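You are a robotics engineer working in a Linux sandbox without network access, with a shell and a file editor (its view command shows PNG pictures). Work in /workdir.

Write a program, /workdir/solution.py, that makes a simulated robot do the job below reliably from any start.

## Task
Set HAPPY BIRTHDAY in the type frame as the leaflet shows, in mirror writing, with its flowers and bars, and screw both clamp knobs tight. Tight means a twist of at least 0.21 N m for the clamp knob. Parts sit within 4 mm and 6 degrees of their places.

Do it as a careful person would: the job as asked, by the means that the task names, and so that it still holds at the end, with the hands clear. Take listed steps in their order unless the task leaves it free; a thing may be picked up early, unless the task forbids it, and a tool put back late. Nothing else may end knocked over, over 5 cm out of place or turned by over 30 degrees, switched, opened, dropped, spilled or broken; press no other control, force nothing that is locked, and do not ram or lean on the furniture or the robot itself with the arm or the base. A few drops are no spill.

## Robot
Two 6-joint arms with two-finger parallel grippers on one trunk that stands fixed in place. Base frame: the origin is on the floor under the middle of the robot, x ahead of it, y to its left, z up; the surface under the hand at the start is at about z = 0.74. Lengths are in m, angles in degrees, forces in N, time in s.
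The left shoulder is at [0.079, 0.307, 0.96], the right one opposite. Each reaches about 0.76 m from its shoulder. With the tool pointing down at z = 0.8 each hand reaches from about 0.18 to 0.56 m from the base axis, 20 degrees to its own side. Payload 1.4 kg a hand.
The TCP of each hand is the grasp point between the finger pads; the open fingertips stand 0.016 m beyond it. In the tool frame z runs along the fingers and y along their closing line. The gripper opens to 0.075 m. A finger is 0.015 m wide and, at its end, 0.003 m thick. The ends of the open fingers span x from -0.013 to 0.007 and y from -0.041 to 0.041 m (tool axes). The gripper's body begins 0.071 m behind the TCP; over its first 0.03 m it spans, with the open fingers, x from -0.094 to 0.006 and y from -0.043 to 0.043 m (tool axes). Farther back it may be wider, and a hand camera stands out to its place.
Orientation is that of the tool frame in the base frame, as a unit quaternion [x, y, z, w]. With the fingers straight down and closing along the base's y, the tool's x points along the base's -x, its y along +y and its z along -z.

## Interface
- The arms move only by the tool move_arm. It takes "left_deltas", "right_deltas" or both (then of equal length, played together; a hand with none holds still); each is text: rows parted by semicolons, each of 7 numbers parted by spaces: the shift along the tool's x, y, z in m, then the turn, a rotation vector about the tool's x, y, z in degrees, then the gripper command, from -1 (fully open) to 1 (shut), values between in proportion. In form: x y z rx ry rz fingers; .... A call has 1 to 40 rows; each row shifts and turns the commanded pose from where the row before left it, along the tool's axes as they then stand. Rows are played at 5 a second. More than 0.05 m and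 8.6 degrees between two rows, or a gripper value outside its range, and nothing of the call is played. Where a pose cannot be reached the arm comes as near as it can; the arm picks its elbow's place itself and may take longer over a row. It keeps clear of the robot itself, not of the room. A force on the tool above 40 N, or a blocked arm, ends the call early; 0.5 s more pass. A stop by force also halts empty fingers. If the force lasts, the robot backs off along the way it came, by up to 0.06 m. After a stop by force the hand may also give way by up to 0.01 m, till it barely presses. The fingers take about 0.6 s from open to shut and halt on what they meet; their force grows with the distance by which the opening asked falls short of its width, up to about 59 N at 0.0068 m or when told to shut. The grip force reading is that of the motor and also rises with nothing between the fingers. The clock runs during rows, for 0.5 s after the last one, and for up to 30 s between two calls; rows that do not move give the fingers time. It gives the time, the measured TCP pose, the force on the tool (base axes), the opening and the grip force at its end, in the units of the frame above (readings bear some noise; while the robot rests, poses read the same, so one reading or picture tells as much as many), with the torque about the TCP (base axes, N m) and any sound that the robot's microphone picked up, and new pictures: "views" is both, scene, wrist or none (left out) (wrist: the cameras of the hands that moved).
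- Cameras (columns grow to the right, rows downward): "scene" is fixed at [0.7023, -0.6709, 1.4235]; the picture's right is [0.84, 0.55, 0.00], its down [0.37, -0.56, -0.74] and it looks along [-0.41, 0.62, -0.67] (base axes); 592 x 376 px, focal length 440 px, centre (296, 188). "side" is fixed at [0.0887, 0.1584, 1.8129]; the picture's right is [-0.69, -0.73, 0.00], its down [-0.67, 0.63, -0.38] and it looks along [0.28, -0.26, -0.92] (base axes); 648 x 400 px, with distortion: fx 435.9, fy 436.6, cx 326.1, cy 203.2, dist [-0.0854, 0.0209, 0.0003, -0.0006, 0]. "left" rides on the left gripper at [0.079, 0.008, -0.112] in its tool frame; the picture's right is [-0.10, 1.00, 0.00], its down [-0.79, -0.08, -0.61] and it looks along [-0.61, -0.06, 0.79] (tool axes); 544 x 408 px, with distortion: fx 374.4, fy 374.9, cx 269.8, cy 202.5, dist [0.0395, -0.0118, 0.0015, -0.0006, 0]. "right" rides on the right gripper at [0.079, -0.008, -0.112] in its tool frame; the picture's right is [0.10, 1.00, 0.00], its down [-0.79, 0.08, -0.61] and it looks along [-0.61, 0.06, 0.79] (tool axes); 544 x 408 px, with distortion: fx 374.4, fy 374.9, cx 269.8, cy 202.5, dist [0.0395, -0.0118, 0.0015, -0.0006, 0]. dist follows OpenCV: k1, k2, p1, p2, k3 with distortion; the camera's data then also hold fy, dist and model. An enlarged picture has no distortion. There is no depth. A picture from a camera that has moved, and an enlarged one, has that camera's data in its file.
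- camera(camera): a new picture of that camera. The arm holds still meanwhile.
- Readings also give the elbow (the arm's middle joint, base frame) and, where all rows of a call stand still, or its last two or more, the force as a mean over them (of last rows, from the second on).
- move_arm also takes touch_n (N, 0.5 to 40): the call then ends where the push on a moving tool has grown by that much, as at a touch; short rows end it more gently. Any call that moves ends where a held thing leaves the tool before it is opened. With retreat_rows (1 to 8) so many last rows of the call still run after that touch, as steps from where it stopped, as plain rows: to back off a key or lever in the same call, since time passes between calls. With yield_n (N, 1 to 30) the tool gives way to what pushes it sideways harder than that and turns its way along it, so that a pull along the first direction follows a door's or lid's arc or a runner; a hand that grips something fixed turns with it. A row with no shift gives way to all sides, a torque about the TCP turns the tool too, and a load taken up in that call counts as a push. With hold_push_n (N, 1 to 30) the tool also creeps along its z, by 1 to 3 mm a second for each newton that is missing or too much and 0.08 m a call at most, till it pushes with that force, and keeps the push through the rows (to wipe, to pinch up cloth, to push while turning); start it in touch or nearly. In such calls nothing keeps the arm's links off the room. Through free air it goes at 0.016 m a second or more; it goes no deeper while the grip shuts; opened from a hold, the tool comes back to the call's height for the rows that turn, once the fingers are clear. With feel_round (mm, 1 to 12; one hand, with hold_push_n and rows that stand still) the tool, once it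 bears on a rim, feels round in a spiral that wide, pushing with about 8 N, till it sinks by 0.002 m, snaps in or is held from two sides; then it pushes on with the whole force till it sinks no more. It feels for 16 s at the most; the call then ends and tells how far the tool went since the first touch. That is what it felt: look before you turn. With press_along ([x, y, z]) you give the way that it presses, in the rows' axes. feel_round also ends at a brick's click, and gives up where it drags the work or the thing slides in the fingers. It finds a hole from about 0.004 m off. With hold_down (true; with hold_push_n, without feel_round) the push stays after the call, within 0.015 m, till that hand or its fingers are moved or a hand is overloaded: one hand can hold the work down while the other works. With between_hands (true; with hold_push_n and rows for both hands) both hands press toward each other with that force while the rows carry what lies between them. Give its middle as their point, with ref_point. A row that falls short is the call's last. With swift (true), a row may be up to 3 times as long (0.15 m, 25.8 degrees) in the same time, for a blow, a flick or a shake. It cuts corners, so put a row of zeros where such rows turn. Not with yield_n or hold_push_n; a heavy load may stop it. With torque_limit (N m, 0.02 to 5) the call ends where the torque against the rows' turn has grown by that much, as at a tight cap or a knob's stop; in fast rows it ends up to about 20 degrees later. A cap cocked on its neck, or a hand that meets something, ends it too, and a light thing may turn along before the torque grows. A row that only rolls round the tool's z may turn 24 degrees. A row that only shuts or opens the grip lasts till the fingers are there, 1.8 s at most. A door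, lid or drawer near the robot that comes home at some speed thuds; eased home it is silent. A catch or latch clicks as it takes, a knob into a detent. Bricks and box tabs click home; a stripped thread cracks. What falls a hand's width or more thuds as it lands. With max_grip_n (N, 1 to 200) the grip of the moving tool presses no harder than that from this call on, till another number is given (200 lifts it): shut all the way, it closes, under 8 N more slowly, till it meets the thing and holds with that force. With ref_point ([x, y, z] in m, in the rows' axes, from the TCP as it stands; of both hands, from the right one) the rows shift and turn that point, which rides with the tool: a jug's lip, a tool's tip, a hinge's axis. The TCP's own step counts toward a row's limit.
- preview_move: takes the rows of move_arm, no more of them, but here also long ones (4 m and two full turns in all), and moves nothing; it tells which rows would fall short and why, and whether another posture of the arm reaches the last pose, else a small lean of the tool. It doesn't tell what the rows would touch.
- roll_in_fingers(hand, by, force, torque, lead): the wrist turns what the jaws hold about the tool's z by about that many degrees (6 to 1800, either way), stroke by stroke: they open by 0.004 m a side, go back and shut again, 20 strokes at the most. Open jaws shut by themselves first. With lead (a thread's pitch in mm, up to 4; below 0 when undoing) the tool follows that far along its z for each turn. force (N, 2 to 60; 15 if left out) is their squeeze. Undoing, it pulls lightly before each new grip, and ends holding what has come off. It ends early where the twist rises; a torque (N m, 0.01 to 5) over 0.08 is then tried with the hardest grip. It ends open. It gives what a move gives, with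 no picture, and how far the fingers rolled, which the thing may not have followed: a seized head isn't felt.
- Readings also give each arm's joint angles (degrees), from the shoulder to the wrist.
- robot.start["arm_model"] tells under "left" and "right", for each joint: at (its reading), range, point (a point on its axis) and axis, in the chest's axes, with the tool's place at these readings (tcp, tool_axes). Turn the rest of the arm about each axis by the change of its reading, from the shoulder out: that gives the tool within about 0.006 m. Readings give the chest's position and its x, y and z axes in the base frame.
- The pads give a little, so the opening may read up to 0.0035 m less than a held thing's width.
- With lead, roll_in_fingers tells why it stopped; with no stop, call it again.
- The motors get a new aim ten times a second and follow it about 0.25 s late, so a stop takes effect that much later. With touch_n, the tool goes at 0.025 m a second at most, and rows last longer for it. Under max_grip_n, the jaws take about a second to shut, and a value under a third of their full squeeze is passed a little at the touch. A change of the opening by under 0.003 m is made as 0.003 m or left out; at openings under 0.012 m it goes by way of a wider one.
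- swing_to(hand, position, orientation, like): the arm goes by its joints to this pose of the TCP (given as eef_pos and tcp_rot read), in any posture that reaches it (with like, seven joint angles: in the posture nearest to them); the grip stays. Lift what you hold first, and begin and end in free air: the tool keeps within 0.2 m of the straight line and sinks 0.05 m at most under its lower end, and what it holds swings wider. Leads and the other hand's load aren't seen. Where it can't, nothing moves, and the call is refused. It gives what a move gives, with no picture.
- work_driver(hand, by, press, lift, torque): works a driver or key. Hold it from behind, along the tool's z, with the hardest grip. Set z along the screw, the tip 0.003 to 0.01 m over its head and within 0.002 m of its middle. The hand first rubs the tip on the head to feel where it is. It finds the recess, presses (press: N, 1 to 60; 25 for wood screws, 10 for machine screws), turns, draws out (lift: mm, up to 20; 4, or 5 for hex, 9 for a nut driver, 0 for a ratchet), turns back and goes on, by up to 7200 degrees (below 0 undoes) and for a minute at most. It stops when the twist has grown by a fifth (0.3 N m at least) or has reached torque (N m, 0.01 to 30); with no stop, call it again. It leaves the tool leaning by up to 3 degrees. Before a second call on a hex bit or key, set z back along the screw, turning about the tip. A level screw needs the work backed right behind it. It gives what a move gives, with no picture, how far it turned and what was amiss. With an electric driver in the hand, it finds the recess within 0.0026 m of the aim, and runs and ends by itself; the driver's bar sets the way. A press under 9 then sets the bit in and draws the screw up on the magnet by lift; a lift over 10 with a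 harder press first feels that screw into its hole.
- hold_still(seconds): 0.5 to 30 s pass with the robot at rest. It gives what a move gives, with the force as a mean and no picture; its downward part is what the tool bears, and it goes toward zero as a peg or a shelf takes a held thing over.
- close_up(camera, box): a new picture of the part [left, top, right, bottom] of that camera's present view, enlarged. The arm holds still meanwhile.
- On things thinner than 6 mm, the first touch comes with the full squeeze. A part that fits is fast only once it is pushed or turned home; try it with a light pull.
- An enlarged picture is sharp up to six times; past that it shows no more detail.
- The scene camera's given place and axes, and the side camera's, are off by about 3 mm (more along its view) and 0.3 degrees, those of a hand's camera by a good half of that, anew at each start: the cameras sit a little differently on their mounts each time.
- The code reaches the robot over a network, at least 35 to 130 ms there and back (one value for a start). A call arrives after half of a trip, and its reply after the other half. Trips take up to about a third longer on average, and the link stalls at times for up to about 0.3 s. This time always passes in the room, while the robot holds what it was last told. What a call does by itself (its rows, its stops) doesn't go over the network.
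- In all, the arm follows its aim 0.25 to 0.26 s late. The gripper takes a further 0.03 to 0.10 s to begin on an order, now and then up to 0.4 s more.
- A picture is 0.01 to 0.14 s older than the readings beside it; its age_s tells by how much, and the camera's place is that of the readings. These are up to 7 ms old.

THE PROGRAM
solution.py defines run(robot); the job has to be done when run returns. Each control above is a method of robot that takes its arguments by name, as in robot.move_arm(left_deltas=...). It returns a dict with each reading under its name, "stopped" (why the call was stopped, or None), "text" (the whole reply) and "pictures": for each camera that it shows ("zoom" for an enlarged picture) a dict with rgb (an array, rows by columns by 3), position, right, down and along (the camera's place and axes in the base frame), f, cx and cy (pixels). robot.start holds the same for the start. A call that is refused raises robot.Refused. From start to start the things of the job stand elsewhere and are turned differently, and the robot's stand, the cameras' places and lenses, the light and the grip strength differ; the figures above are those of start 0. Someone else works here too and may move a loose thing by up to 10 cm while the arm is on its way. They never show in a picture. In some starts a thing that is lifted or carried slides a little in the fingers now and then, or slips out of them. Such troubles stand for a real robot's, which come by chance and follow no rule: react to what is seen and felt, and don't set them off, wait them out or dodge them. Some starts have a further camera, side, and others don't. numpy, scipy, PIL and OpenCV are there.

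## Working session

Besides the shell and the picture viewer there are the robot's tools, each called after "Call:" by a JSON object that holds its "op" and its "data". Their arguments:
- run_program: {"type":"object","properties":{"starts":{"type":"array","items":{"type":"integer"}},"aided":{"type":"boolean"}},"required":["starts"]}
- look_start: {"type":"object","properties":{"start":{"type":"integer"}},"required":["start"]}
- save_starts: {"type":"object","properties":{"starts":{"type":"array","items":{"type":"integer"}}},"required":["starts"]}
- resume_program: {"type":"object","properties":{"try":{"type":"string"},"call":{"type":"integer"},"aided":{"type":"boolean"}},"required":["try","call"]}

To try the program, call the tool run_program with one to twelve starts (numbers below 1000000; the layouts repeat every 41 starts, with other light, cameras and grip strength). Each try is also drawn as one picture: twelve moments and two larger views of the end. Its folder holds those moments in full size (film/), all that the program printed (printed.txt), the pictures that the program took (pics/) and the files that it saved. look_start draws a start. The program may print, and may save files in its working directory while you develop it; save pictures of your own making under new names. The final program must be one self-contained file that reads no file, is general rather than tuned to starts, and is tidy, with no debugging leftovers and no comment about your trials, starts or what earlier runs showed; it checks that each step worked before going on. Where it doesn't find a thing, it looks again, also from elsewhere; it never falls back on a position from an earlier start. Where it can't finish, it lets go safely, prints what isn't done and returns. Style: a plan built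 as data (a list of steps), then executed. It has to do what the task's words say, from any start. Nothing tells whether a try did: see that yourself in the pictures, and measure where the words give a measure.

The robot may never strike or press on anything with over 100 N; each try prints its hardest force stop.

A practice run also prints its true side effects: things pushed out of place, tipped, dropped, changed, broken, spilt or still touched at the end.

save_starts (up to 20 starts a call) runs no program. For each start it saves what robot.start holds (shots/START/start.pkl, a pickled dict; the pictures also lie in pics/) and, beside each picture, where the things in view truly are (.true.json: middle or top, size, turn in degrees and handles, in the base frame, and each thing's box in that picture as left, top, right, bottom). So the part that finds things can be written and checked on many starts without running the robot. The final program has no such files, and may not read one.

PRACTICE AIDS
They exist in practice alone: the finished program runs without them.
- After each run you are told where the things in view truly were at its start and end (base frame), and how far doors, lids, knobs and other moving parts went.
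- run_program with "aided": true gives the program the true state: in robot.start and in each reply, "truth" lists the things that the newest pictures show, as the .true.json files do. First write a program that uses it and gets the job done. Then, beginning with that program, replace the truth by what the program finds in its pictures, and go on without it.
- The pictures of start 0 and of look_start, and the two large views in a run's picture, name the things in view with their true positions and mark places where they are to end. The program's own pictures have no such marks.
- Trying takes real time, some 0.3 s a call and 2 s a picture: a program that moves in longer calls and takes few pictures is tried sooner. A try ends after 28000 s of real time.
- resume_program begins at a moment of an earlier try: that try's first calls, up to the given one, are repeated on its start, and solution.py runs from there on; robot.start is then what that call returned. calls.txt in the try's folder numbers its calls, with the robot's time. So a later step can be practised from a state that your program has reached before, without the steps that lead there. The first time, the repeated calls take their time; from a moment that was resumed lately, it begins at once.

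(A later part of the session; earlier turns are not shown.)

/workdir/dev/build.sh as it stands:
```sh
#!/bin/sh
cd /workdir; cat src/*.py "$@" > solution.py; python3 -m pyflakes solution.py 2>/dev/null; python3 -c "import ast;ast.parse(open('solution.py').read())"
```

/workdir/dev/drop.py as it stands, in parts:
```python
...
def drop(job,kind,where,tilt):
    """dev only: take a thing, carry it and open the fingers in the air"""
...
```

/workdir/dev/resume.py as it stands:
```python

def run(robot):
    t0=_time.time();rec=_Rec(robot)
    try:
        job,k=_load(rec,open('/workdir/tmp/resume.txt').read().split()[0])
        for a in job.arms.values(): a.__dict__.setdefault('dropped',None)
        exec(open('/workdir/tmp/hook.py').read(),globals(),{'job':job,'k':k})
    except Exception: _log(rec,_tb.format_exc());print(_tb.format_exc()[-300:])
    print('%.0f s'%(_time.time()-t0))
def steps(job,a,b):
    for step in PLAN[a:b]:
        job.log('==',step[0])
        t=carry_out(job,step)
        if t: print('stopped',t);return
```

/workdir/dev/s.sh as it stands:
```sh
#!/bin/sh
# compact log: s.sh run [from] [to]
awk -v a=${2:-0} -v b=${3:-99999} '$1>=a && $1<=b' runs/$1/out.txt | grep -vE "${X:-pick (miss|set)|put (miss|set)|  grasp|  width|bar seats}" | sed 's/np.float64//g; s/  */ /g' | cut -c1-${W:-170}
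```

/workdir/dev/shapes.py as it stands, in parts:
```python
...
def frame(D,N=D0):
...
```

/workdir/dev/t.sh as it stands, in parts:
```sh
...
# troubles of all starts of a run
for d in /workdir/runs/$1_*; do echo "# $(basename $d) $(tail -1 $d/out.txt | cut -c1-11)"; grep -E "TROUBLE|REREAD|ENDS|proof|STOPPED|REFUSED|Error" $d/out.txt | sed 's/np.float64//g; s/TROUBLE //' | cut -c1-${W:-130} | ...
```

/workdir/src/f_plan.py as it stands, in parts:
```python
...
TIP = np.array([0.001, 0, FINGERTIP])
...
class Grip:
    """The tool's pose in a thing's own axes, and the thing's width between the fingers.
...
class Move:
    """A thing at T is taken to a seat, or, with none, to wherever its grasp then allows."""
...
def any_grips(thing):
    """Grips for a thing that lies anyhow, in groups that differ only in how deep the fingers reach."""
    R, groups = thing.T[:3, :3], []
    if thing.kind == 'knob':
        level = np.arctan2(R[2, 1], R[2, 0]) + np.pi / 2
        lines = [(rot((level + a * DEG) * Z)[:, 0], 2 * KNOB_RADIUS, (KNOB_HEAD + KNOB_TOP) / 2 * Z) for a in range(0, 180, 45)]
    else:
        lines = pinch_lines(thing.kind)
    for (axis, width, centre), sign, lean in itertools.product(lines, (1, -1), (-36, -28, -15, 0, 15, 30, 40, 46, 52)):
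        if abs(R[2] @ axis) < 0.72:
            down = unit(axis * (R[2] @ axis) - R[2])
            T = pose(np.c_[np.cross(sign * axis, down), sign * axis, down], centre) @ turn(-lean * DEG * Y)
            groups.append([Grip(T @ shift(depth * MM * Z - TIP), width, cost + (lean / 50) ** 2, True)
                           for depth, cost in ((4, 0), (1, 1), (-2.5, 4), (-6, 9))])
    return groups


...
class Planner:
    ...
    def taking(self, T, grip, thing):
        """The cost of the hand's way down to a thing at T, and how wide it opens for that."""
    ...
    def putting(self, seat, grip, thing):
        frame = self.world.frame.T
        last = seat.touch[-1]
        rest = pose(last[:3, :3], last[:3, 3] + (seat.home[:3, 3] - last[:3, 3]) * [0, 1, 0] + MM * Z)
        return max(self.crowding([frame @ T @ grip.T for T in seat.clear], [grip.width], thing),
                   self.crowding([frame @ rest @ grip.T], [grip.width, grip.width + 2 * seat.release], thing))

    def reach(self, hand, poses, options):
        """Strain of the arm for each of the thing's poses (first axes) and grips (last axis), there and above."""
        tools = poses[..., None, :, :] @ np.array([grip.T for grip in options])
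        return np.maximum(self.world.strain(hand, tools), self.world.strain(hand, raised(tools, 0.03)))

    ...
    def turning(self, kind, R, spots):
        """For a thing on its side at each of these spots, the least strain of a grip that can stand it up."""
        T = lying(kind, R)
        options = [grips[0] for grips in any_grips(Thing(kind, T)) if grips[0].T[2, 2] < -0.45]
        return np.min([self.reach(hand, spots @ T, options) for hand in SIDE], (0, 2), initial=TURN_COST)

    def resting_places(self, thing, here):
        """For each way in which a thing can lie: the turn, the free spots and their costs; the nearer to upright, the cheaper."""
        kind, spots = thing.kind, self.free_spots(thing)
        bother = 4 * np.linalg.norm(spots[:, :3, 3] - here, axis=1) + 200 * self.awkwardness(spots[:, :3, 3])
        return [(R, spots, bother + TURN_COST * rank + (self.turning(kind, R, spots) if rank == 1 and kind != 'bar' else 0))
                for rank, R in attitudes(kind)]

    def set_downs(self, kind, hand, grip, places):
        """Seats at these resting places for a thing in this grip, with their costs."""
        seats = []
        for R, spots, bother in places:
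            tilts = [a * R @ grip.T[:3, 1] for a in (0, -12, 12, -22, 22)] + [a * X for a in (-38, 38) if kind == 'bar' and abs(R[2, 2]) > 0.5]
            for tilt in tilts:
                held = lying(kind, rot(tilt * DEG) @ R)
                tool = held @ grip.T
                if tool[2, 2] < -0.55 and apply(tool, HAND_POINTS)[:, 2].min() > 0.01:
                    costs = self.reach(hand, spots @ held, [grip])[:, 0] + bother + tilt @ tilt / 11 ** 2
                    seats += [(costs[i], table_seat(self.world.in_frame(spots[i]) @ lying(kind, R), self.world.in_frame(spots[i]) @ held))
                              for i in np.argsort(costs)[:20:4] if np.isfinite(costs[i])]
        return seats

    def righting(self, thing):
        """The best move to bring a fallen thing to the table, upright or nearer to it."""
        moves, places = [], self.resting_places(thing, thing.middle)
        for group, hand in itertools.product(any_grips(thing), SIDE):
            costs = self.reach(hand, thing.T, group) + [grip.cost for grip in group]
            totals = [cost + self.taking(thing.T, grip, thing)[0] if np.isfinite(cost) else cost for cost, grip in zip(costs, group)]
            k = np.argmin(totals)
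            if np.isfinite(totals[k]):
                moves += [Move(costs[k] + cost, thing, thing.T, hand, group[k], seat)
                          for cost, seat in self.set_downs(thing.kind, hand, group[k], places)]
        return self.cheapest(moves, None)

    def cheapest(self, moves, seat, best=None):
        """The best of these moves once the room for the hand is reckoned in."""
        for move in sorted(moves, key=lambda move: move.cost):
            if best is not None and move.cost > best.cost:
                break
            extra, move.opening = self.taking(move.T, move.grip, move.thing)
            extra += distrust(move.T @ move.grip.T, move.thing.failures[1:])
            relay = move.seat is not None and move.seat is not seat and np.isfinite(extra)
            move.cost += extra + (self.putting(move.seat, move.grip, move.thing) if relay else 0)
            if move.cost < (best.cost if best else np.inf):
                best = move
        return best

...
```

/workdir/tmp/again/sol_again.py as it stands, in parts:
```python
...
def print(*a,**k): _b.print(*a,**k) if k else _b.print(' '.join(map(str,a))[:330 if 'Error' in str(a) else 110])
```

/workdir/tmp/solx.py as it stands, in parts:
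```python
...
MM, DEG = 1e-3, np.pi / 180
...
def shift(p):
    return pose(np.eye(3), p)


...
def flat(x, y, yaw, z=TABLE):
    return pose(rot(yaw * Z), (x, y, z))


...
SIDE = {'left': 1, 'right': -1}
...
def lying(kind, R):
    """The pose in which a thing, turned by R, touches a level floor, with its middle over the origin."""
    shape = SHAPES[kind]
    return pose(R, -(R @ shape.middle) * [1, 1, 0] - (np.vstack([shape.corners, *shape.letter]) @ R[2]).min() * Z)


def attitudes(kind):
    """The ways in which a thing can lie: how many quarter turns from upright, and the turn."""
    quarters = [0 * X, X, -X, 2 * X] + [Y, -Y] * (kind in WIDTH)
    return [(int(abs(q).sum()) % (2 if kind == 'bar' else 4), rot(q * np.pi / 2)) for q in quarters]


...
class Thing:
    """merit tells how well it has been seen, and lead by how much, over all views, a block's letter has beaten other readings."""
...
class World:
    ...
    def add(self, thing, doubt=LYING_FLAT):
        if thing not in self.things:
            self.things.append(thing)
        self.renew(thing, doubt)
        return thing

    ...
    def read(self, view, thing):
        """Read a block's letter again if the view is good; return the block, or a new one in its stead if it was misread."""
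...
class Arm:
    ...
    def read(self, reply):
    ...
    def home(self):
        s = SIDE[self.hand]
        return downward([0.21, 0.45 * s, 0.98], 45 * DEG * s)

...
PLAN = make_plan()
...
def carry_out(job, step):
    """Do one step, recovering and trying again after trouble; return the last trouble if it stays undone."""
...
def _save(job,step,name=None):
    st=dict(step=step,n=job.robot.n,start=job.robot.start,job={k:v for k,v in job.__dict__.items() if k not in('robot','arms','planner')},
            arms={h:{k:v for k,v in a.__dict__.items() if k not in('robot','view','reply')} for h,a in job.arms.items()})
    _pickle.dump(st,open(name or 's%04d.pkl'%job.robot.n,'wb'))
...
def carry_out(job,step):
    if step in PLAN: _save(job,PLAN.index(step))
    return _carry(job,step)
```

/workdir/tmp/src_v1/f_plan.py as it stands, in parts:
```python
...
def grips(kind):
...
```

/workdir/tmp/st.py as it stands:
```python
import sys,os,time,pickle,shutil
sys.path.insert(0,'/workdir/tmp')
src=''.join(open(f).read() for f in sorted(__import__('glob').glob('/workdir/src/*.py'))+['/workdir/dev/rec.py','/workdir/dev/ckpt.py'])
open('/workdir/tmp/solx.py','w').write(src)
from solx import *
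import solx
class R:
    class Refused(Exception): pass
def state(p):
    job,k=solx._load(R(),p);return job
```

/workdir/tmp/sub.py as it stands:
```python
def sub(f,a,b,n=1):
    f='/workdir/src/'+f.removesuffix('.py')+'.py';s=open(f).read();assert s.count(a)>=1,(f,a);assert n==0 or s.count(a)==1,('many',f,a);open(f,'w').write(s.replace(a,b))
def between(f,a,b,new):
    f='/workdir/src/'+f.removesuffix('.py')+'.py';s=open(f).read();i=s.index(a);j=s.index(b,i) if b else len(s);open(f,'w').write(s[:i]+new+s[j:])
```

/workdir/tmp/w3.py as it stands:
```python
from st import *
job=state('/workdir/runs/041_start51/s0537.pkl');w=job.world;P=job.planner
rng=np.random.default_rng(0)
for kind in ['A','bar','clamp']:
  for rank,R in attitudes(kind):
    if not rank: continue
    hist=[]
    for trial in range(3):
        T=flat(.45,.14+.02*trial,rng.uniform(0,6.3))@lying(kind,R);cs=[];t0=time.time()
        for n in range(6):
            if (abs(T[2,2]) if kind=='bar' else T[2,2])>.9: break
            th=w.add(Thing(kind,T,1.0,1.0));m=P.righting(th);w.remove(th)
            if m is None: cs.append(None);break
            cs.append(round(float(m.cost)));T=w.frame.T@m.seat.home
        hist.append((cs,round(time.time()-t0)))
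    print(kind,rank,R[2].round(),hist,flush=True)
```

```bash
cd /workdir; grep -hE "located|righting" runs/02*/out.txt runs/03*/out.txt runs/040*/out.txt | sed 's/np.float64//g; s/  */ /g' | cut -c1-150 | head -70
```

```text
 706 1309 located knob False [0.386 0.025 0.777] [0.03 0.39 0.92] 71 ([340, 340, 340, 304, 304, 304], 630)
 706 1309 righting ((0.6), 'left', 0.09, array([ 0.24, -0.1 , -0.97]), array([-0., -0., 1.]), array([-0., -0., 1.]))
 732 1364 located knob True [0.292 0.093 0.754] [0. 1. 0.] -50 ([501, 501, 500, 500, 484, 484], 512)
 732 1364 righting ((4.6), 'left', 0.6400000000000001, array([ 0.49, 0.41, -0.77]), array([-0., -0., 1.]), array([-0. , 0.21, 0.98]))
 375 693 located bar True [0.642 0.008 0.755] [0. 1. 0.] -101 ([2248, 2248, 2241, 2241, 2205, 2205], 2410)
 375 693 righting None
 181 347 located * True [0.35 0.075 0.75 ] [0. 0. 1.] 151 ([1001, 953, 953, 792, 747, 747], 1006)
 277 499 located * True [ 0.45 -0.224 0.75 ] [0. 0. 1.] 60 ([1027, 1027, 949, 807, 807, 746], 1027)
 384 685 located bar True [ 0.511 -0.431 0.747] [0. 0. 1.] -131 ([1630, 1630, 1629, 1629, 1628, 1628], 1634)
 590 1113 located clamp False [0.462 0.066 0.752] [ 0.01 -1. 0.08] 90 ([23, -26, -43, -55, -63, -93], 113)
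 590 1113 righting ((2.8), 'left', 1.6400000000000001, array([ 0.64, 0.02, -0.77]), array([-0., -0., 1.]), array([-0., -0., 1.]))
 725 1467 located clamp False [0.467 0.049 0.75 ] [0. 0. 1.] 90 ([274, 271, 268, 250, 246, 217], 536)
 725 1467 righting ((0.5), 'left', 0.09, array([ 0.26, 0. , -0.97]), array([-0., 0., 1.]), array([-0., 0., 1.]))
 785 1633 located clamp False [ 0.573 -0.105 0.767] [ 0.01 0.11 -0.99] -132 ([-38, -194, -222, -227, -231, -235], 0)
 785 1633 righting ((32.8), 'left', 4.8464, array([ 0.44, -0.57, -0.69]), array([-0., 1., -0.]), array([-0., 1., -0.]))
 840 1790 located clamp True [ 0.562 -0.184 0.754] [0. 0. 1.] -87 ([1356, 1343, 1342, 1142, 1132, 1125], 1396)
 333 650 located * False [0.706 0.189 0.784] [-0.81 -0.53 -0.25] 172 ([245, 245, 245, 245, 243, 243], 353)
 333 650 righting None
 366 728 located * False [0.715 0.192 0.785] [-0.72 -0.09 0.69] -149 ([58, 58, 53, 52, 52, 50], 99)
 366 728 righting ((23.6), 'left', 9.36, array([ 0.78, -0.15, -0.6 ]), array([-0., -0., 1.]), array([-0., -0., 1.]))
 445 904 located * False [ 0.498 -0.028 0.752] [ 0.04 0.12 -0.99] -145 ([-59, -71, -96, -101, -102, -123], 1)
 445 904 righting None
 492 1024 located * False [ 0.486 -0.014 0.759] [-0.21 0.92 -0.34] -86 ([-49, -49, -52, -69, -70, -70], -25)
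 492 1024 righting ((35.6), 'right', 9.0, array([ 0.33, 0.1 , -0.94]), array([ 0., 1., -0.]), array([ 0., 1., -0.]))
 555 1188 located * False [ 0.511 -0.014 0.753] [-0.05 -0.01 -1. ] 154 ([-54, -61, -67, -67, -69, -69], -11)
 555 1188 righting None
 617 1341 located * False [ 0.494 -0.005 0.755] [-0.04 -0.84 -0.54] 115 ([-68, -78, -78, -86, -92, -94], -31)
 617 1341 righting ((40.0), 'left', 9.09, array([ 0.58, -0.04, -0.81]), array([ 0., -1., -0.]), array([ 0., -1., -0.]))
 676 1495 located * False [ 0.51 -0.022 0.756] [-0.07 0.01 1. ] 137 ([-13, -33, -62, -63, -70, -72], -6)
 676 1495 righting None
 729 1636 located * False [ 0.505 -0.027 0.756] [-0.07 0.13 -0.99] -119 ([-46, -56, -79, -86, -98, -104], -7)
 729 1636 righting None
 715 1273 located clamp True [ 0.612 -0.359 0.754] [0. 0. 1.] -112 ([1917, 1914, 1909, 1866, 1862, 1861], 2037)
 737 1324 located clamp True [ 0.621 -0.363 0.754] [0. 0. 1.] -116 ([2174, 2170, 2168, 2123, 2121, 2117], 2176)
 771 1396 located clamp False [ 0.649 -0.296 0.759] [-0.03 -0.73 0.69] -111 ([1516, 1508, 1504, 1371, 1367, 1367], 1771)
 771 1396 righting ((7.5), 'right', 0.36, array([ 0.47, -0.16, -0.87]), array([-0., -0., 1.]), array([-0. , -0.38, 0.93]))
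 788 1433 located clamp False [ 0.636 -0.302 0.753] [-0.05 0.68 -0.73] -119 ([1189, 1173, 1161, 1152, 1148, 1147], 1617)
 788 1433 righting ((27.4), 'right', 1.3599999999999999, array([ 0.48, -0.15, -0.87]), array([ 0., 1., -0.]), array([ 0., 1., -0.]))
 807 1475 located clamp False [ 0.652 -0.306 0.76 ] [-0.01 -0.78 0.63] -110 ([1415, 1402, 1391, 1379, 1376, 1376], 1728)
 807 1475 righting ((26.5), 'right', 0.8464, array([ 0.68, -0.25, -0.69]), array([-0., -1., -0.]), array([-0., -1., -0.]))
 824 1517 located clamp False [ 0.644 -0.302 0.752] [ 0.06 0.65 -0.76] -103 ([1317, 1306, 1304, 1252, 1251, 1247], 1638)
 824 1517 righting ((29.9), 'right', 1.6400000000000001, array([ 0.58, -0.28, -0.76]), array([ 0., 1., -0.]), array([ 0., 1., -0.]))
 533 867 located Y True [0.395 0.172 0.756] [0. 0. 1.] -89 ([654, 478, 477, 475, 475, 428], 658)
 533 867 righting ((11.3), 'left', 9.0, array([ 0., 0., -1.]), array([-0., -0., 1.]), array([-0., -0., 1.]))
 558 917 located Y True [0.325 0.25 0.75 ] [0. 0. 1.] 91 ([882, 881, 721, 697, 697, 697], 882)
 798 1310 located clamp False [ 0.679 -0.186 0.761] [ 0.05 -0.74 0.68] -130 ([297, 237, 234, 234, 220, 216], 851)
 798 1310 righting ((26.9), 'right', 1.09, array([ 0.68, -0.17, -0.71]), array([ 0., -1., -0.]), array([ 0., -1., -0.]))
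 834 1374 located clamp False [ 0.681 -0.186 0.761] [ 0.06 -0.71 0.7 ] -128 ([592, 581, 573, 573, 560, 559], 997)
 834 1374 righting ((27.6), 'right', 1.09, array([ 0.71, -0.16, -0.69]), array([ 0., -1., -0.]), array([ 0., -1., -0.]))
 866 1432 located clamp False [ 0.682 -0.187 0.762] [ 0.05 -0.7 0.71] -128 ([1085, 1083, 1080, 1079, 1034, 1027], 1499)
 866 1432 righting ((26.7), 'right', 1.09, array([ 0.71, -0.16, -0.68]), array([ 0., -1., -0.]), array([ 0., -1., -0.]))
 900 1486 located clamp False [ 0.677 -0.182 0.754] [ 0. 0.7 -0.71] -126 ([749, 747, 742, 703, 703, 700], 1197)
 900 1486 righting ((26.8), 'right', 1.09, array([ 0.71, -0.19, -0.68]), array([0., 1., 0.]), array([0., 1., 0.]))
 938 1558 located clamp False [ 0.691 -0.187 0.759] [ 0.03 -0.72 0.7 ] -126 ([812, 810, 807, 802, 777, 773], 1099)
 938 1558 righting ((29.7), 'right', 1.09, array([ 0.7 , -0.16, -0.69]), array([-0., -1., -0.]), array([-0., -1., -0.]))
 982 1644 located clamp False [ 0.694 -0.187 0.76 ] [ 0.03 -0.77 0.64] -125 ([648, 641, 639, 639, 637, 632], 1421)
 982 1644 righting ((28.2), 'right', 1.09, array([ 0.66, -0.12, -0.74]), array([-0., -1., -0.]), array([-0., -1., -0.]))
 802 1316 located clamp True [ 0.674 -0.183 0.752] [ 0. -1. -0.] -128 ([((1.23), True, [-0.0, 1.0, -0.0]), ((1.23), True, [-0.0, 1.0, -0.0]), ((1.23),
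 802 1316 righting ((26.9), 'right', 0.8464, array([ 0.44, 0.57, -0.69]), array([ 0., -1., -0.]), array([ 0., -1., -0.]))
 827 1367 located clamp True [ 0.601 -0.199 0.752] [-0. -1. -0.] -149 ([((1.06), True, [0.0, 1.0, -0.0]), ((1.06), True, [-0.0, -1.0, -0.0]), ((1.06),
 827 1367 righting ((25.4), 'right', 0.36, array([ 0.43, 0.25, -0.87]), array([ 0., -1., -0.]), array([ 0., -1., -0.]))
 852 1421 located clamp True [ 0.523 -0.226 0.752] [ 0. 1. -0.] 0 ([((1.23), True, [0.0, 1.0, -0.0]), ((1.23), True, [0.0, 1.0, -0.0]), ((1.23), True,
 852 1421 righting ((1.1), 'right', 0.8464, array([ 0. , 0.72, -0.69]), array([0., 0., 1.]), array([0., 0., 1.]))
 883 1484 located clamp True [ 0.526 -0.251 0.754] [ 0. -0. 1.] 30 ([((1.26), True, [0.0, -0.0, 1.0]), ((1.26), True, [-0.0, 0.0, 1.0]), ((1.25), True
 712 1279 located knob True [ 0.464 -0.123 0.751] [-0. -0. -1.] -63 ([((1.23), True, [0.0, 0.0, -1.0]), ((1.23), True, [-0.0, -0.0, -1.0]), ((1.23), T
 712 1279 righting ((29.9), 'right', 1.6400000000000001, array([ 0.42, 0.48, -0.77]), array([ 0., -1., -0.]), array([-0. , -0.98, -0.21]))
 737 1328 located knob True [ 0.449 -0.12 0.754] [-0. 1. -0.] 31 ([((1.17), True, [-0.0, 1.0, -0.0]), ((1.17), True, [-0.0, 1.0, -0.0]), ((1.17), True
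 737 1328 righting ((2.7), 'right', 0.6400000000000001, array([-0.33, 0.55, -0.77]), array([-0., 0., 1.]), array([-0. , 0.21, 0.98]))
 766 1395 located knob True [ 0.426 -0.097 0.751] [-0. 0. 1.] 80 ([((1.19), True, [-0.0, 0.0, 1.0]), ((1.19), True, [0.0, -0.0, 1.0]), ((1.19), True, 
 535 922 located A True [0.54 0.315 0.752] [-1. 0. -0.] 12 ([((1.15), True, [1.0, 0.0, -0.0]), ((1.15), True, [1.0, 0.0, -0.0]), ((1.15), True, [1.0, 
```

```bash
cd /workdir/tmp; cat > w4.py <<'E'
from st import *
job=state('/workdir/runs/041_start51/s0537.pkl');w=job.world;P=job.planner
kind='bar';rank,R=attitudes(kind)[1]
T=flat(.42,.2,1.)@lying(kind,R)
th=w.add(Thing(kind,T,1.0,1.0));places=P.resting_places(th,th.middle)
print(len(places[0][1]))
for g in any_grips(th)[:18]:
    o=[]
    for grip in g:
        s=sorted([x for x in P.set_downs(kind,'left',grip,places) if abs(x[1].home[2,2])>.9],key=lambda x:x[0])
        o.append((round(float(P.taking(T,grip,th)[0]),1),len(s),s and round(float(s[0][0]),1),s and round(float(min(P.putting(x[1],grip,th) for x in s)),1)))
    print((T@g[0].T)[:3,2].round(2),o)
E
python3 w4.py
```

```text
240
[ 0.32  0.49 -0.81] [(11.7, 0, [], []), (12.1, 0, [], []), (10.9, 0, [], []), (2.0, 0, [], [])]
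[ 0.25  0.4  -0.88] [(0.1, 0, [], []), (0.0, 0, [], []), (0.0, 0, [], []), (0.0, 0, [], [])]
[ 0.14  0.22 -0.97] [(0.0, 0, [], []), (0.0, 0, [], []), (0.0, 10, 12.0, 10.5), (0.0, 10, 12.0, 3.4)]
[ 0. -0. -1.] [(0.0, 10, 12.0, inf), (0.0, 10, 12.0, inf), (0.0, 10, 12.0, 7.2), (0.0, 10, 12.0, 1.5)]
[-0.14 -0.22 -0.97] [(0.0, 10, 12.0, inf), (0.0, 10, 12.0, inf), (0.0, 10, 12.0, 10.5), (0.0, 10, 12.0, 3.4)]
[-0.27 -0.42 -0.87] [(0.1, 0, [], []), (0.0, 0, [], []), (0.0, 0, [], []), (0.0, 0, [], [])]
[-0.35 -0.54 -0.77] [(0.3, 0, [], []), (0.0, 0, [], []), (0.0, 0, [], []), (0.0, 0, [], [])]
[-0.39 -0.61 -0.69] [(0.3, 0, [], []), (0.0, 0, [], []), (0.0, 0, [], []), (0.0, 0, [], [])]
[-0.43 -0.66 -0.62] [(inf, 0, [], []), (inf, 0, [], []), (10.0, 0, [], []), (3.0, 0, [], [])]
[-0.32 -0.49 -0.81] [(0.2, 0, [], []), (0.0, 0, [], []), (0.0, 0, [], []), (0.0, 0, [], [])]
[-0.25 -0.4  -0.88] [(0.1, 0, [], []), (0.0, 0, [], []), (0.0, 0, [], []), (0.0, 0, [], [])]
[-0.14 -0.22 -0.97] [(0.0, 0, [], []), (0.0, 0, [], []), (0.0, 10, 12.0, 10.5), (0.0, 10, 12.0, 3.4)]
[ 0. -0. -1.] [(0.0, 10, 12.0, inf), (0.0, 10, 12.0, inf), (0.0, 10, 12.0, 7.1), (0.0, 10, 12.0, 1.5)]
[ 0.14  0.22 -0.97] [(0.0, 10, 12.0, inf), (0.0, 10, 12.0, inf), (0.0, 10, 12.0, 10.5), (0.0, 10, 12.0, 3.4)]
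[ 0.27  0.42 -0.87] [(0.1, 0, [], []), (0.0, 0, [], []), (0.0, 0, [], []), (0.0, 0, [], [])]
[ 0.35  0.54 -0.77] [(0.3, 0, [], []), (0.0, 0, [], []), (0.0, 0, [], []), (0.0, 0, [], [])]
[ 0.39  0.61 -0.69] [(0.3, 0, [], []), (0.0, 0, [], []), (0.0, 0, [], []), (0.0, 0, [], [])]
[ 0.43  0.66 -0.62] [(inf, 0, [], []), (inf, 0, [], []), (10.0, 0, [], []), (3.0, 0, [], [])]
```

```bash
cd /workdir/tmp; cat > e54.py <<'E'
from sub import *
sub('f_plan','''    """Grips for a thing that lies anyhow, in groups that differ only in how deep the fingers reach."""
    R, groups = thing.T[:3, :3], []''','''    """Grips for a thing that lies anyhow; the less deep the fingers reach, the dearer."""
    R, options = thing.T[:3, :3], []''')
sub('f_plan','''            groups.append([Grip(T @ shift(depth * MM * Z - TIP), width, cost + (lean / 50) ** 2, True)
                           for depth, cost in ((4, 0), (1, 1), (-2.5, 4), (-6, 9))])
    return groups''','''            options += [Grip(T @ shift(depth * MM * Z - TIP), width, cost + (lean / 50) ** 2, True)
                        for depth, cost in ((4, 0), (1, 1), (-2.5, 4), (-4.5, 7), (-6, 11))]
    return options''')
sub('f_plan','[grips[0] for grips in any_grips(Thing(kind, T)) if grips[0].T[2, 2] < -0.45]','[grip for grip in any_grips(Thing(kind, T)) if grip.T[2, 2] < -0.45 and grip.cost < 1]')
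sub('f_plan','bother + tilt @ tilt / 11 ** 2','bother + min(6, tilt @ tilt / 11 ** 2)')
between('f_plan','        moves, places = [], self.resting_places','    def cheapest','''        moves, places, options = [], self.resting_places(thing, thing.middle), any_grips(thing)
        options = [grip for grip in options if np.isfinite(self.taking(thing.T, grip, thing)[0])]
        for hand in SIDE if options else ():
            moves += [Move(cost + grip.cost + more, thing, thing.T, hand, grip, seat)
                      for cost, grip in zip(self.reach(hand, thing.T, options), options) if np.isfinite(cost)
                      for more, seat in self.set_downs(thing.kind, hand, grip, places)]
        return self.cheapest(moves, None)

''')
E
python3 e54.py; sed -i "s/\['A','bar','clamp'\]/['A','bar','knob','clamp']/; s/range(3)/range(2)/" w3.py; timeout 560 python3 w3.py
```

```text
A 1 [0. 1. 0.] [([2], 4), ([25, 2], 9)]
A 1 [ 0. -1.  0.] [([2], 4), ([2], 4)]
A 2 [ 0.  0. -1.] [([27, 3], 9), ([27, 2], 10)]
A 1 [-1.  0.  0.] [([2], 4), ([2], 5)]
A 1 [1. 0. 0.] [([25, 2], 9), ([2], 5)]
bar 1 [0. 1. 0.] [([17], 3), ([17], 3)]
bar 1 [ 0. -1.  0.] [([17], 3), ([17], 3)]
knob 1 [0. 1. 0.] [([2], 4), ([20], 4)]
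knob 1 [ 0. -1.  0.] [([5], 5), ([5], 4)]
knob 2 [ 0.  0. -1.] [([30, 3], 12), ([28, 2], 13)]
clamp 1 [0. 1. 0.] [([5], 2), ([25, 2], 6)]
clamp 1 [ 0. -1.  0.] [([25, 2], 6), ([25, 2], 6)]
clamp 2 [ 0.  0. -1.] [([29, 2], 6), ([29, 2], 5)]
```

```bash
cd /workdir; cat > tmp/hook.py <<'E'
def go(job,k):
    for a in job.arms.values(): a.read(job.robot.hold_still(seconds=0.5))
    steps(job,k,k+1)
    for kind,where,tilt in [('bar',(0.42,0.2),40),('R',(0.53,-0.02),25)]:
        job.log('== drop',kind)
        drop(job,kind,where,tilt)
    steps(job,k+1,len(PLAN))
go(job,k)
E
echo /workdir/runs/041_start51/s0537.pkl > tmp/resume.txt; sh dev/build.sh dev/rec.py dev/ckpt.py dev/drop.py dev/resume.py
```

```text
(no output)
```

Call:
{"op": "resume_program", "data": {"try": "041_start51", "call": 537}}

```text
start 51: the program ran to its end; ended at 2633 s after 867 calls; force stops 0; side effects: none; picture: runs/042_start51/film.png
truly, at the start (base frame, m): flower type block middle [0.381, -0.015, 0.752], turned -29.0 degrees; letter h type block middle [0.531, -0.376, 0.752], turned -72.0 degrees; letter a type block middle [0.582, 0.427, 0.752], turned 142.0 degrees; letter p type block middle [0.457, 0.213, 0.752], turned -172.0 degrees; letter p type block middle [0.433, -0.324, 0.752], turned 164.0 degrees; letter y type block middle [0.649, 0.389, 0.752], turned 166.0 degrees; flower type block middle [0.404, 0.066, 0.752], turned -125.0 degrees; letter b type block middle [0.486, 0.398, 0.752], turned 119.0 degrees; letter i type block middle [0.454, -0.111, 0.752], turned 42.0 degrees; letter r type block middle [0.719, -0.014, 0.752], turned 161.0 degrees; letter t type block middle [0.515, -0.23, 0.752], turned 161.0 degrees; letter h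 type block middle [0.534, 0.234, 0.752], turned -175.0 degrees; letter d type block middle [0.464, -0.395, 0.752], turned 122.0 degrees; letter a type block middle [0.452, 0.344, 0.752], turned -94.0 degrees; letter y type block middle [0.446, -0.266, 0.752], turned -114.0 degrees; spacing bar middle [0.614, 0.22, 0.747], turned -82.0 degrees
truly, at the end (base frame, m): flower type block middle [0.608, -0.068, 0.758], turned 90.0 degrees; letter h type block middle [0.608, -0.043, 0.758], turned 90.0 degrees; letter a type block middle [0.56, 0.045, 0.758], turned -90.0 degrees; letter p type block middle [0.608, 0.021, 0.758], turned -90.0 degrees; letter p type block middle [0.608, 0.002, 0.758], turned -90.0 degrees; letter y type block middle [0.56, 0.068, 0.758], turned -90.0 degrees; flower type block middle [0.608, 0.067, 0.758], turned 90.0 degrees; letter b type block middle [0.56, -0.072, 0.758], turned -90.0 degrees; letter i type block middle [0.56, -0.056, 0.758], turned 90.0 degrees; letter r type block middle [0.56, -0.039, 0.758], turned -90.0 degrees; letter t type block middle [0.56, -0.019, 0.758], turned -90.0 degrees; letter h type block middle [0.56, 0.001, 0.758], turned 90.0 degrees; letter d type block middle [0.56, 0.022, 0.758], turned -90.0 degrees; letter a type block middle [0.608, -0.02, 0.758], turned -90.0 degrees; letter y type block middle [0.608, 0.042, 0.758], turned -90.0 degrees; spacing bar middle [0.632, 0.0, 0.753], turned -90.0 degrees
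1595 s
```

```bash
cd /workdir; X="  locate|pick (miss|set)|put (miss|set)|bar seats|grasp|width|lies|put down|knob (seen|grip)|stroke" W=130 sh dev/s.sh 042_start51 0 9999 | head -120
```

```text
 539 1011 == set * of *HAPPY*
 539 1011 move * left cost 2.5 direct [0.411 0.065] [-7.134 0. 25.256] [ 0.5 0. -0.866] 0.0479
 544 1023 TROUBLE set * of *HAPPY* the * is not where it was 
 547 1025 scan {'*': 1} 16
 549 1029 move * left cost 2.0 direct [0.45 0.04] [-7.134 0. 25.256] [ 0.5 0. -0.866] 0.0479
 557 1044 STOPPED move_arm stopped in row 22 (left hand): the held thing left the tool; the commanded pose is now the measured one
 557 1044 TROUBLE set * of *HAPPY* the * slipped from the fingers 
 567 1067 located * False [0.535 0.064 0.761] [-0.16 0.29 0.94] -29 ([((1.23), False, [0.2, -0.3, 0.9]), ((1.23), False, [0.2, -0.
 567 1067 righting ((1.6), 'right', 1.0816000000000001, array([ 0.27, 0.74, -0.61]), array([-0., -0., 1.]), array([-0., -0., 1.]))
 576 1092 lay down * 0.5 [0.45 0.025] [-0. 0. 1.] [-0. 0. 1.]
 598 1135 located * True [0.45 0.028 0.75 ] [0. 0. 1.] 0 ([((1.29), True, [0.0, 0.0, 1.0]), ((1.29), True, [-0.0, -0.0, 1.0]), ((1
 599 1135 scan {'*': 1} 9
 601 1141 move * left cost 4.2 direct [0.45 0.028] [-9.519 0. 23.799] [ 0.643 0. -0.766] 0.0479
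 621 1170 == drop bar
 621 1170 move bar left cost 11.0 direct [0.671 0.326] [ 9.519 -0. 19.899] [-0.643 0. -0.766] 0.036000000000000004
 630 1185 DROPPED bar [0.42 0.2 0.859]
 646 1226 located bar True [0.432 0.242 0.747] [0. 0. 1.] -121 ([((1.32), True, [0.0, 0.0, 1.0]), ((1.32), True, [-0.0, -0.0, 1.0]
 647 1226 scan {'bar': 1} 21
 649 1234 scan {'bar': 1} 24
 651 1238 FOUND
 651 1238 == drop R
 651 1238 move R right cost 8.0 direct [ 0.574 -0.174] [ 7.134 -0. 25.256] [-0.5 0. -0.866] 0.0479
 663 1262 DROPPED R [ 0.53 -0.02 0.811]
 674 1293 located R True [ 0.565 -0.01 0.756] [1. 0. 0.] 150 ([((1.54), True, [1.0, 0.0, 0.0]), ((1.54), True, [1.0, 0.0, 0.0]), (
 674 1293 righting ((26.3), 'left', 0.8464, array([ 0.62, -0.36, -0.69]), array([ 1., 0., -0.]), array([ 1., 0., -0.]))
 681 1308 lay down R 25.5 [0.45 0.01] [ 1. 0. -0.] [ 1. 0. -0.]
 701 1362 located R True [0.451 0.001 0.751] [ 1. -0. -0.] 91 ([((1.47), True, [1.0, -0.0, -0.0]), ((1.47), True, [-1.0, 0.0, -0.0
 701 1362 righting ((1.9), 'right', 0.6400000000000001, array([-0.01, 0.64, -0.77]), array([0., 0., 1.]), array([0.21, 0. , 0.98])
 710 1381 lay down R 1.5 [ 0.4 -0.025] [0. 0. 1.] [0.21 0. 0.98]
 711 1384 STOPPED move_arm stopped in row 10 (right hand): the held thing left the tool; the commanded pose is now the measured on
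 711 1384 TROUBLE the R slipped from the fingers
 722 1413 located R True [ 0.439 -0.04 0.75 ] [-0. 0. 1.] 17 ([((1.44), True, [-0.0, 0.0, 1.0]), ((1.44), True, [-0.0, 0.0, 1.0]),
 723 1413 scan {'R': 1} 7
 725 1418 FOUND
 725 1418 == lay spacing bar 2
 725 1418 move bar left cost 4.5 direct [0.433 0.242] [ 9.519 -0. 19.899] [-0.643 0. -0.766] 0.036000000000000004
 750 1461 inspected 8.095119122126723e-05 [-20.3 0.3 -0.1 0. 0. -0.6]
 750 1461 == close up the first row
 750 1461 short [(21.2)]
 750 1461 push 0.6611600786458471 right
 766 1501 short [(0.3)]
 766 1501 == set B of BIRTHDAY
 766 1501 move B left cost 10.0 relay [0.494 0.397] [ 1.794 -0. 26.831] [-0.174 0. -0.985] 0.0479
 783 1526 move B right cost 1.5 direct [0.425 0.05 ] [ 4.533 -0. 26.277] [-0.342 0. -0.94 ] 0.0479
 804 1562 == set I of BIRTHDAY
 804 1562 move I right cost 2.7 direct [ 0.461 -0.113] [ 0.533 -0. 26.277] [-0.342 0. -0.94 ] 0.0479
 826 1592 == set R of BIRTHDAY
 826 1592 move R left cost 2.7 direct [ 0.439 -0.041] [-9.519 0. 23.799] [ 0.643 0. -0.766] 0.0479
 856 1639 TROUBLE set R of BIRTHDAY the R does not get to its place 
 860 1644 lay down R 0.6 [0.45 0.05] [-0. -0. 1.] [-0. -0. 1.]
 869 1657 move R left cost 4.9 direct [0.45 0.05] [-7.134 0. 25.256] [ 0.5 0. -0.866] 0.0479
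 890 1688 inspected 0.0025449273030985348 [-0.7 1.2 0. -0. -0. -3.1]
 890 1688 == set T of BIRTHDAY
 890 1688 move T right cost 2.0 direct [ 0.522 -0.233] [ 5.134 -0. 25.256] [-0.5 0. -0.866] 0.0479
 912 1726 == set H of BIRTHDAY
 912 1726 move H left cost 2.0 direct [0.542 0.232] [-7.134 0. 25.256] [ 0.5 0. -0.866] 0.0479
 937 1766 == set D of BIRTHDAY
 937 1766 move D right cost 2.5 direct [ 0.471 -0.397] [ 9.519 -0. 23.799] [-0.643 0. -0.766] 0.0479
 959 1803 == set A of BIRTHDAY
 959 1803 move A left cost 9.9 relay [0.591 0.426] [ 0. 7.134 23.756] [-0. -0.5 -0.866] 0.041999999999999996
 977 1834 move A left cost 0.5 direct [0.549 0.4 ] [-7.134 0. 25.256] [ 0.5 0. -0.866] 0.0479
 998 1867 == set Y of BIRTHDAY
 998 1867 move Y left cost 10.1 relay [0.659 0.387] [ 9.519 -0. 23.799] [-0.643 0. -0.766] 0.0479
1019 1899 move Y left cost 0.3 direct [0.5 0.35] [-4.533 0. 26.277] [ 0.342 0. -0.94 ] 0.0479
1039 1931 == close up the second row
1039 1931 short [(0.4), (0.3), (1.0), (0.2), (0.1), (0.4), (0.2), (0.1)]
1039 1931 == lay the clamp bar
1039 1931 move clamp right cost 13.6 relay [ 0.659 -0.177] [-9.519 0. 33.699] [ 0.643 0. -0.766] 0.029699999999999997
1059 1963 move clamp right cost 1.6 direct [ 0.575 -0.225] [ 0. 9.519 32.699] [-0. -0.643 -0.766] 0.0417
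1080 1995 inspected -0.0005373076376131774 [-0.9 -0.3 -0. 0. 0. -0.2]
1080 1995 == start knob 1 on its stud
1080 1995 move knob right cost 9.5 direct [ 0.498 -0.18 ] [-7.134 0. 28.356] [ 0.5 0. -0.866] 0.043
1099 2022 knob pressed [104. -48.] [-54.98 -50.008 28.136]
1101 2030 knob pulled [-54.94 -48.928 28.407] [-0.264 -0.017 1.369] [-1.6, -1.9, -9.2]
1103 2033 == screw knob 1 tight
1231 2292 == start knob 2 on its stud
1231 2292 move knob right cost 14.4 direct [ 0.686 -0.356] [-9.194 2.464 26.899] [ 0.621 -0.166 -0.766] 0.043
1249 2320 knob pressed [108. -4.] [-55.111 50.775 28.211]
1251 2326 knob pulled [-54.706 50.037 27.422] [-0.024 0.288 0.597] [0.2, -3.2, -8.5]
1253 2329 == screw knob 2 tight
1397 2617 == check the forme
1401 2624 proof [] []
1401 2624 == take the hands clear
```

```bash
cd /workdir; grep -E "==|frame" runs/041_start47/out.txt | cut -c1-70 | awk '{printf "%s;", $0}' | sed 's/  */ /g'; cat > tmp/hook.py <<'E'
def go(job,k):
    for a in job.arms.values(): a.read(job.robot.hold_still(seconds=0.5))
    f=job.world.frame.T[:2,3]
    drops={'lay spacing bar 2':('bar',(0.03,0.0),25),'set R of BIRTHDAY':('R',(0.04,-0.02),25),'set H of BIRTHDAY':('H',(-0.005,-0.03),20),'set Y of BIRTHDAY':('Y',(0.015,0.05),30),
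           'lay the clamp bar':('clamp',(-0.01,0.0),20),'start knob 1 on its stud':('knob',(-0.04,0.01),30)}
    for i in range(k,len(PLAN)):
        if PLAN[i][0] in drops:
            kind,where,tilt=drops[PLAN[i][0]]
            job.log('== drop',kind);_save(job,i)
            drop(job,kind,f+where,tilt)
        job.log('==',PLAN[i][0]);t=carry_out(job,PLAN[i])
        if t: print('stopped',t);return
go(job,k)
E
```

```text
 0 0 == find the type frame; 14 32 frame [ 0.424 -0.001 0.74 ] easel [(np.float64(0.726036696; 14 32 == find the parts; 46 106 == fetch the parts behind the frame; 46 106 == lay spacing bar 1; 72 149 == set * of *HAPPY*; 99 192 == set H of *HAPPY*; 122 227 == set A of *HAPPY*; 147 263 == set P of *HAPPY*; 169 299 == set P of *HAPPY*; 190 329 == set Y of *HAPPY*; 214 368 == set * of *HAPPY*; 239 406 == lay spacing bar 2; 264 440 == close up the first row; 276 466 == set B of BIRTHDAY; 314 526 == set I of BIRTHDAY; 336 562 == set R of BIRTHDAY; 376 627 == set T of BIRTHDAY; 397 656 == set H of BIRTHDAY; 434 714 == set D of BIRTHDAY; 472 773 == set A of BIRTHDAY; 510 833 == set Y of BIRTHDAY; 533 866 == close up the second row; 533 866 == lay the clamp bar; 555 903 == start knob 1 on its stud; 577 944 == screw knob 1 tight; 668 1155 == start knob 2 on its stud; 691 1197 == screw knob 2 tight; 783 1414 == check the forme; 789 1426 == take the hands clear;
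```

```bash
cd /workdir; echo /workdir/runs/041_start47/s0239.pkl > tmp/resume.txt
```

```text
(no output)
```

Call:
{"op": "resume_program", "data": {"try": "041_start47", "call": 239}}

```text
start 47: the program ran to its end; ended at 2343 s after 967 calls; force stops 0; side effects: none; picture: runs/043_start47/film.png
truly, at the start (base frame, m): flower type block middle [0.565, -0.027, 0.752], turned 86.0 degrees; letter h type block middle [0.204, -0.195, 0.752], turned 88.0 degrees; letter a type block middle [0.346, 0.314, 0.752], turned -146.0 degrees; letter p type block middle [0.292, -0.387, 0.752], turned 179.0 degrees; letter p type block middle [0.313, -0.289, 0.752], turned 122.0 degrees; letter y type block middle [0.399, 0.372, 0.752], turned 94.0 degrees; flower type block middle [0.367, 0.224, 0.752], turned 63.0 degrees; letter b type block middle [0.238, 0.27, 0.752], turned -169.0 degrees; letter i type block middle [0.267, -0.037, 0.752], turned 158.0 degrees; letter r type block middle [0.592, 0.36, 0.752], turned 171.0 degrees; letter t type block middle [0.229, 0.021, 0.752], turned -48.0 degrees; letter h type block middle [0.286, 0.331, 0.752], turned 0.0 degrees; letter d type block middle [0.409, -0.163, 0.752], turned 52.0 degrees; letter a type block middle [0.283, 0.085, 0.752], turned 26.0 degrees; letter y type block middle [0.556, 0.093, 0.752], turned 11.0 degrees; spacing bar middle [0.498, 0.21, 0.747], turned -86.0 degrees
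truly, at the end (base frame, m): flower type block middle [0.458, -0.068, 0.758], turned 90.0 degrees; letter h type block middle [0.41, 0.002, 0.758], turned -90.0 degrees; letter a type block middle [0.41, 0.046, 0.758], turned -90.0 degrees; letter p type block middle [0.458, 0.02, 0.758], turned -90.0 degrees; letter p type block middle [0.458, 0.001, 0.758], turned -90.0 degrees; letter y type block middle [0.458, 0.041, 0.758], turned -90.0 degrees; flower type block middle [0.458, 0.066, 0.758], turned -90.0 degrees; letter b type block middle [0.41, -0.072, 0.758], turned -90.0 degrees; letter i type block middle [0.41, -0.056, 0.758], turned -90.0 degrees; letter r type block middle [0.41, -0.039, 0.758], turned -90.0 degrees; letter t type block middle [0.41, -0.019, 0.758], turned -90.0 degrees; letter h type block middle [0.458, -0.043, 0.758], turned -90.0 degrees; letter d type block middle [0.41, 0.024, 0.758], turned -90.0 degrees; letter a type block middle [0.458, -0.02, 0.758], turned -90.0 degrees; letter y type block middle [0.41, 0.07, 0.758], turned -90.0 degrees; spacing bar middle [0.482, 0.0, 0.753], turned -90.0 degrees
1900 s
```

```bash
cd /workdir; X="  locate|pick (miss|set)|put (miss|set)|bar seats|grasp|width|lies|put down|knob (seen|grip|pr|pu)|stroke| move |lay down|scan" W=120 sh dev/s.sh 043_start47 0 9999 | head -90
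```

```text
 241 408 == drop bar
 252 424 DROPPED bar [ 0.452 -0.004 0.833]
 263 450 located bar False [0.42 0.001 0.767] [-0.14 0.31 0.94] -116 ([((1.24), False, [-0.1, 0.3, 0.9]), ((1.24), False
 263 450 righting ((1.2), 'left', 0.09, array([ 0.39, 0.09, -0.92]), array([ 0., -0., 1.]), array([ 0., -0., 1.]))
 296 531 located bar True [0.301 0.099 0.747] [-0. 0. -1.] -89 ([((1.32), True, [0.0, 0.0, 1.0]), ((1.32), True, [-0.0, 
 305 554 LOST
 305 554 == lay spacing bar 2
 330 590 inspected -0.0007691275979466831 [-6.2 -0.6 -0.1 -0.1 0. -0.2]
 330 590 == close up the first row
 330 590 short [(6.5)]
 330 590 push 0.09046096625227196 right
 341 609 short [(0.1)]
 341 609 == set B of BIRTHDAY
 380 670 == set I of BIRTHDAY
 402 706 == drop R
 430 758 DROPPED R [ 0.462 -0.024 0.813]
 443 788 located R False [ 0.483 -0.05 0.778] [-0.28 -0.38 0.88] -56 ([((1.28), False, [-0.3, -0.4, 0.9]), ((1.28), Fals
 443 788 righting ((1.2), 'right', 0.09, array([ 0.08, 0.37, -0.93]), array([-0., -0., 1.]), array([-0., -0., 1.]))
 469 841 located R True [ 0.401 -0.229 0.75 ] [-0. -0. 1.] -150 ([((1.43), True, [-0.0, -0.0, 1.0]), ((1.43), True, [-0.
 472 847 FOUND
 472 847 == set R of BIRTHDAY
 493 875 == set T of BIRTHDAY
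 515 910 == drop H
 542 954 DROPPED H [ 0.417 -0.034 0.815]
 555 991 located H False [ 0.423 -0.03 0.78 ] [0. 0. 1.] 88 ([((1.24), False, [0.0, 0.0, 1.0]), ((1.23), False, [0.0, -0
 555 991 righting ((0.7), 'right', 0.09, array([ 0.26, -0.01, -0.97]), array([-0., 0., 1.]), array([-0., 0., 1.]))
 581 1050 located H True [ 0.374 -0.2 0.75 ] [-0. 0. 1.] -30 ([((1.43), True, [-0.0, 0.0, 1.0]), ((1.43), True, [0.0, -0
 584 1055 FOUND
 584 1055 == set H of BIRTHDAY
 605 1085 == set D of BIRTHDAY
 642 1142 == set A of BIRTHDAY
 680 1202 == drop Y
 691 1220 DROPPED Y [0.437 0.046 0.814]
 703 1256 located Y False [0.447 0.051 0.779] [-0. 0. 1.] -28 ([((1.39), False, [-0.0, 0.0, 1.0]), ((1.39), False, [-0.0
 703 1256 righting ((0.5), 'left', 0.09, array([ 0.23, -0.12, -0.97]), array([-0., -0., 1.]), array([-0., -0., 1.]))
 731 1325 located Y True [0.474 0.15 0.75 ] [ 0. -0. 1.] -30 ([((1.53), True, [0.0, -0.0, 1.0]), ((1.53), True, [0.0, -0
 735 1338 FOUND
 735 1338 == set Y of BIRTHDAY
 756 1368 == close up the second row
 756 1368 short [(1.8), (0.6), (0.2), (0.3), (0.2), (0.4), (0.5), (0.4)]
 756 1368 == drop clamp
 768 1390 DROPPED clamp [ 0.412 -0.004 0.842]
 783 1440 located clamp False [ 0.417 -0.013 0.783] [-0. 0.01 1. ] -84 ([((1.18), False, [-0.0, 0.0, 1.0]), ((1.18), Fal
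 783 1440 righting ((0.6), 'right', 0.09, array([-0.01, 0.26, -0.97]), array([ 0., -0., 1.]), array([ 0., -0., 1.]))
 813 1525 located clamp True [ 0.399 -0.223 0.754] [-0. 0. 1.] 120 ([((1.18), True, [-0.0, 0.0, 1.0]), ((1.18), True, [0
 820 1545 FOUND
 820 1545 == lay the clamp bar
 844 1578 TROUBLE lay the clamp bar the clamp does not go down 
 879 1624 TROUBLE lay the clamp bar the clamp does not go down 
 916 1687 inspected 0.00022730077047986193 [-0.9 -0.8 -0.1 -0. -0. -0.2]
 916 1687 == drop knob
 926 1709 DROPPED knob [0.382 0.006 0.822]
 937 1737 located knob False [ 0.399 -0.01 0.785] [-0.33 0.21 0.92] 33 ([((1.11), False, [-0.3, 0.2, 0.9]), ((1.08), Fal
 937 1737 righting ((0.5), 'right', 0.09, array([ 0.26, 0. , -0.97]), array([0., 0., 1.]), array([0., 0., 1.]))
 963 1809 located knob True [0.297 0.022 0.751] [-0. 0. 1.] 168 ([((1.16), True, [-0.0, 0.0, 1.0]), ((1.16), True, [0.0,
 966 1814 FOUND
 966 1814 == start knob 1 on its stud
 987 1850 == screw knob 1 tight
1083 2068 == start knob 2 on its stud
1105 2110 == screw knob 2 tight
1199 2330 == check the forme
1203 2334 proof [('H', (-0.1), (1.8), (0.0)), ('A', (-0.3), (1.8), (-0.2)), ('D', (-0.3), (1.9), (-0.1)), ('Y', (-0.3), 
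1203 2334 == take the hands clear
```

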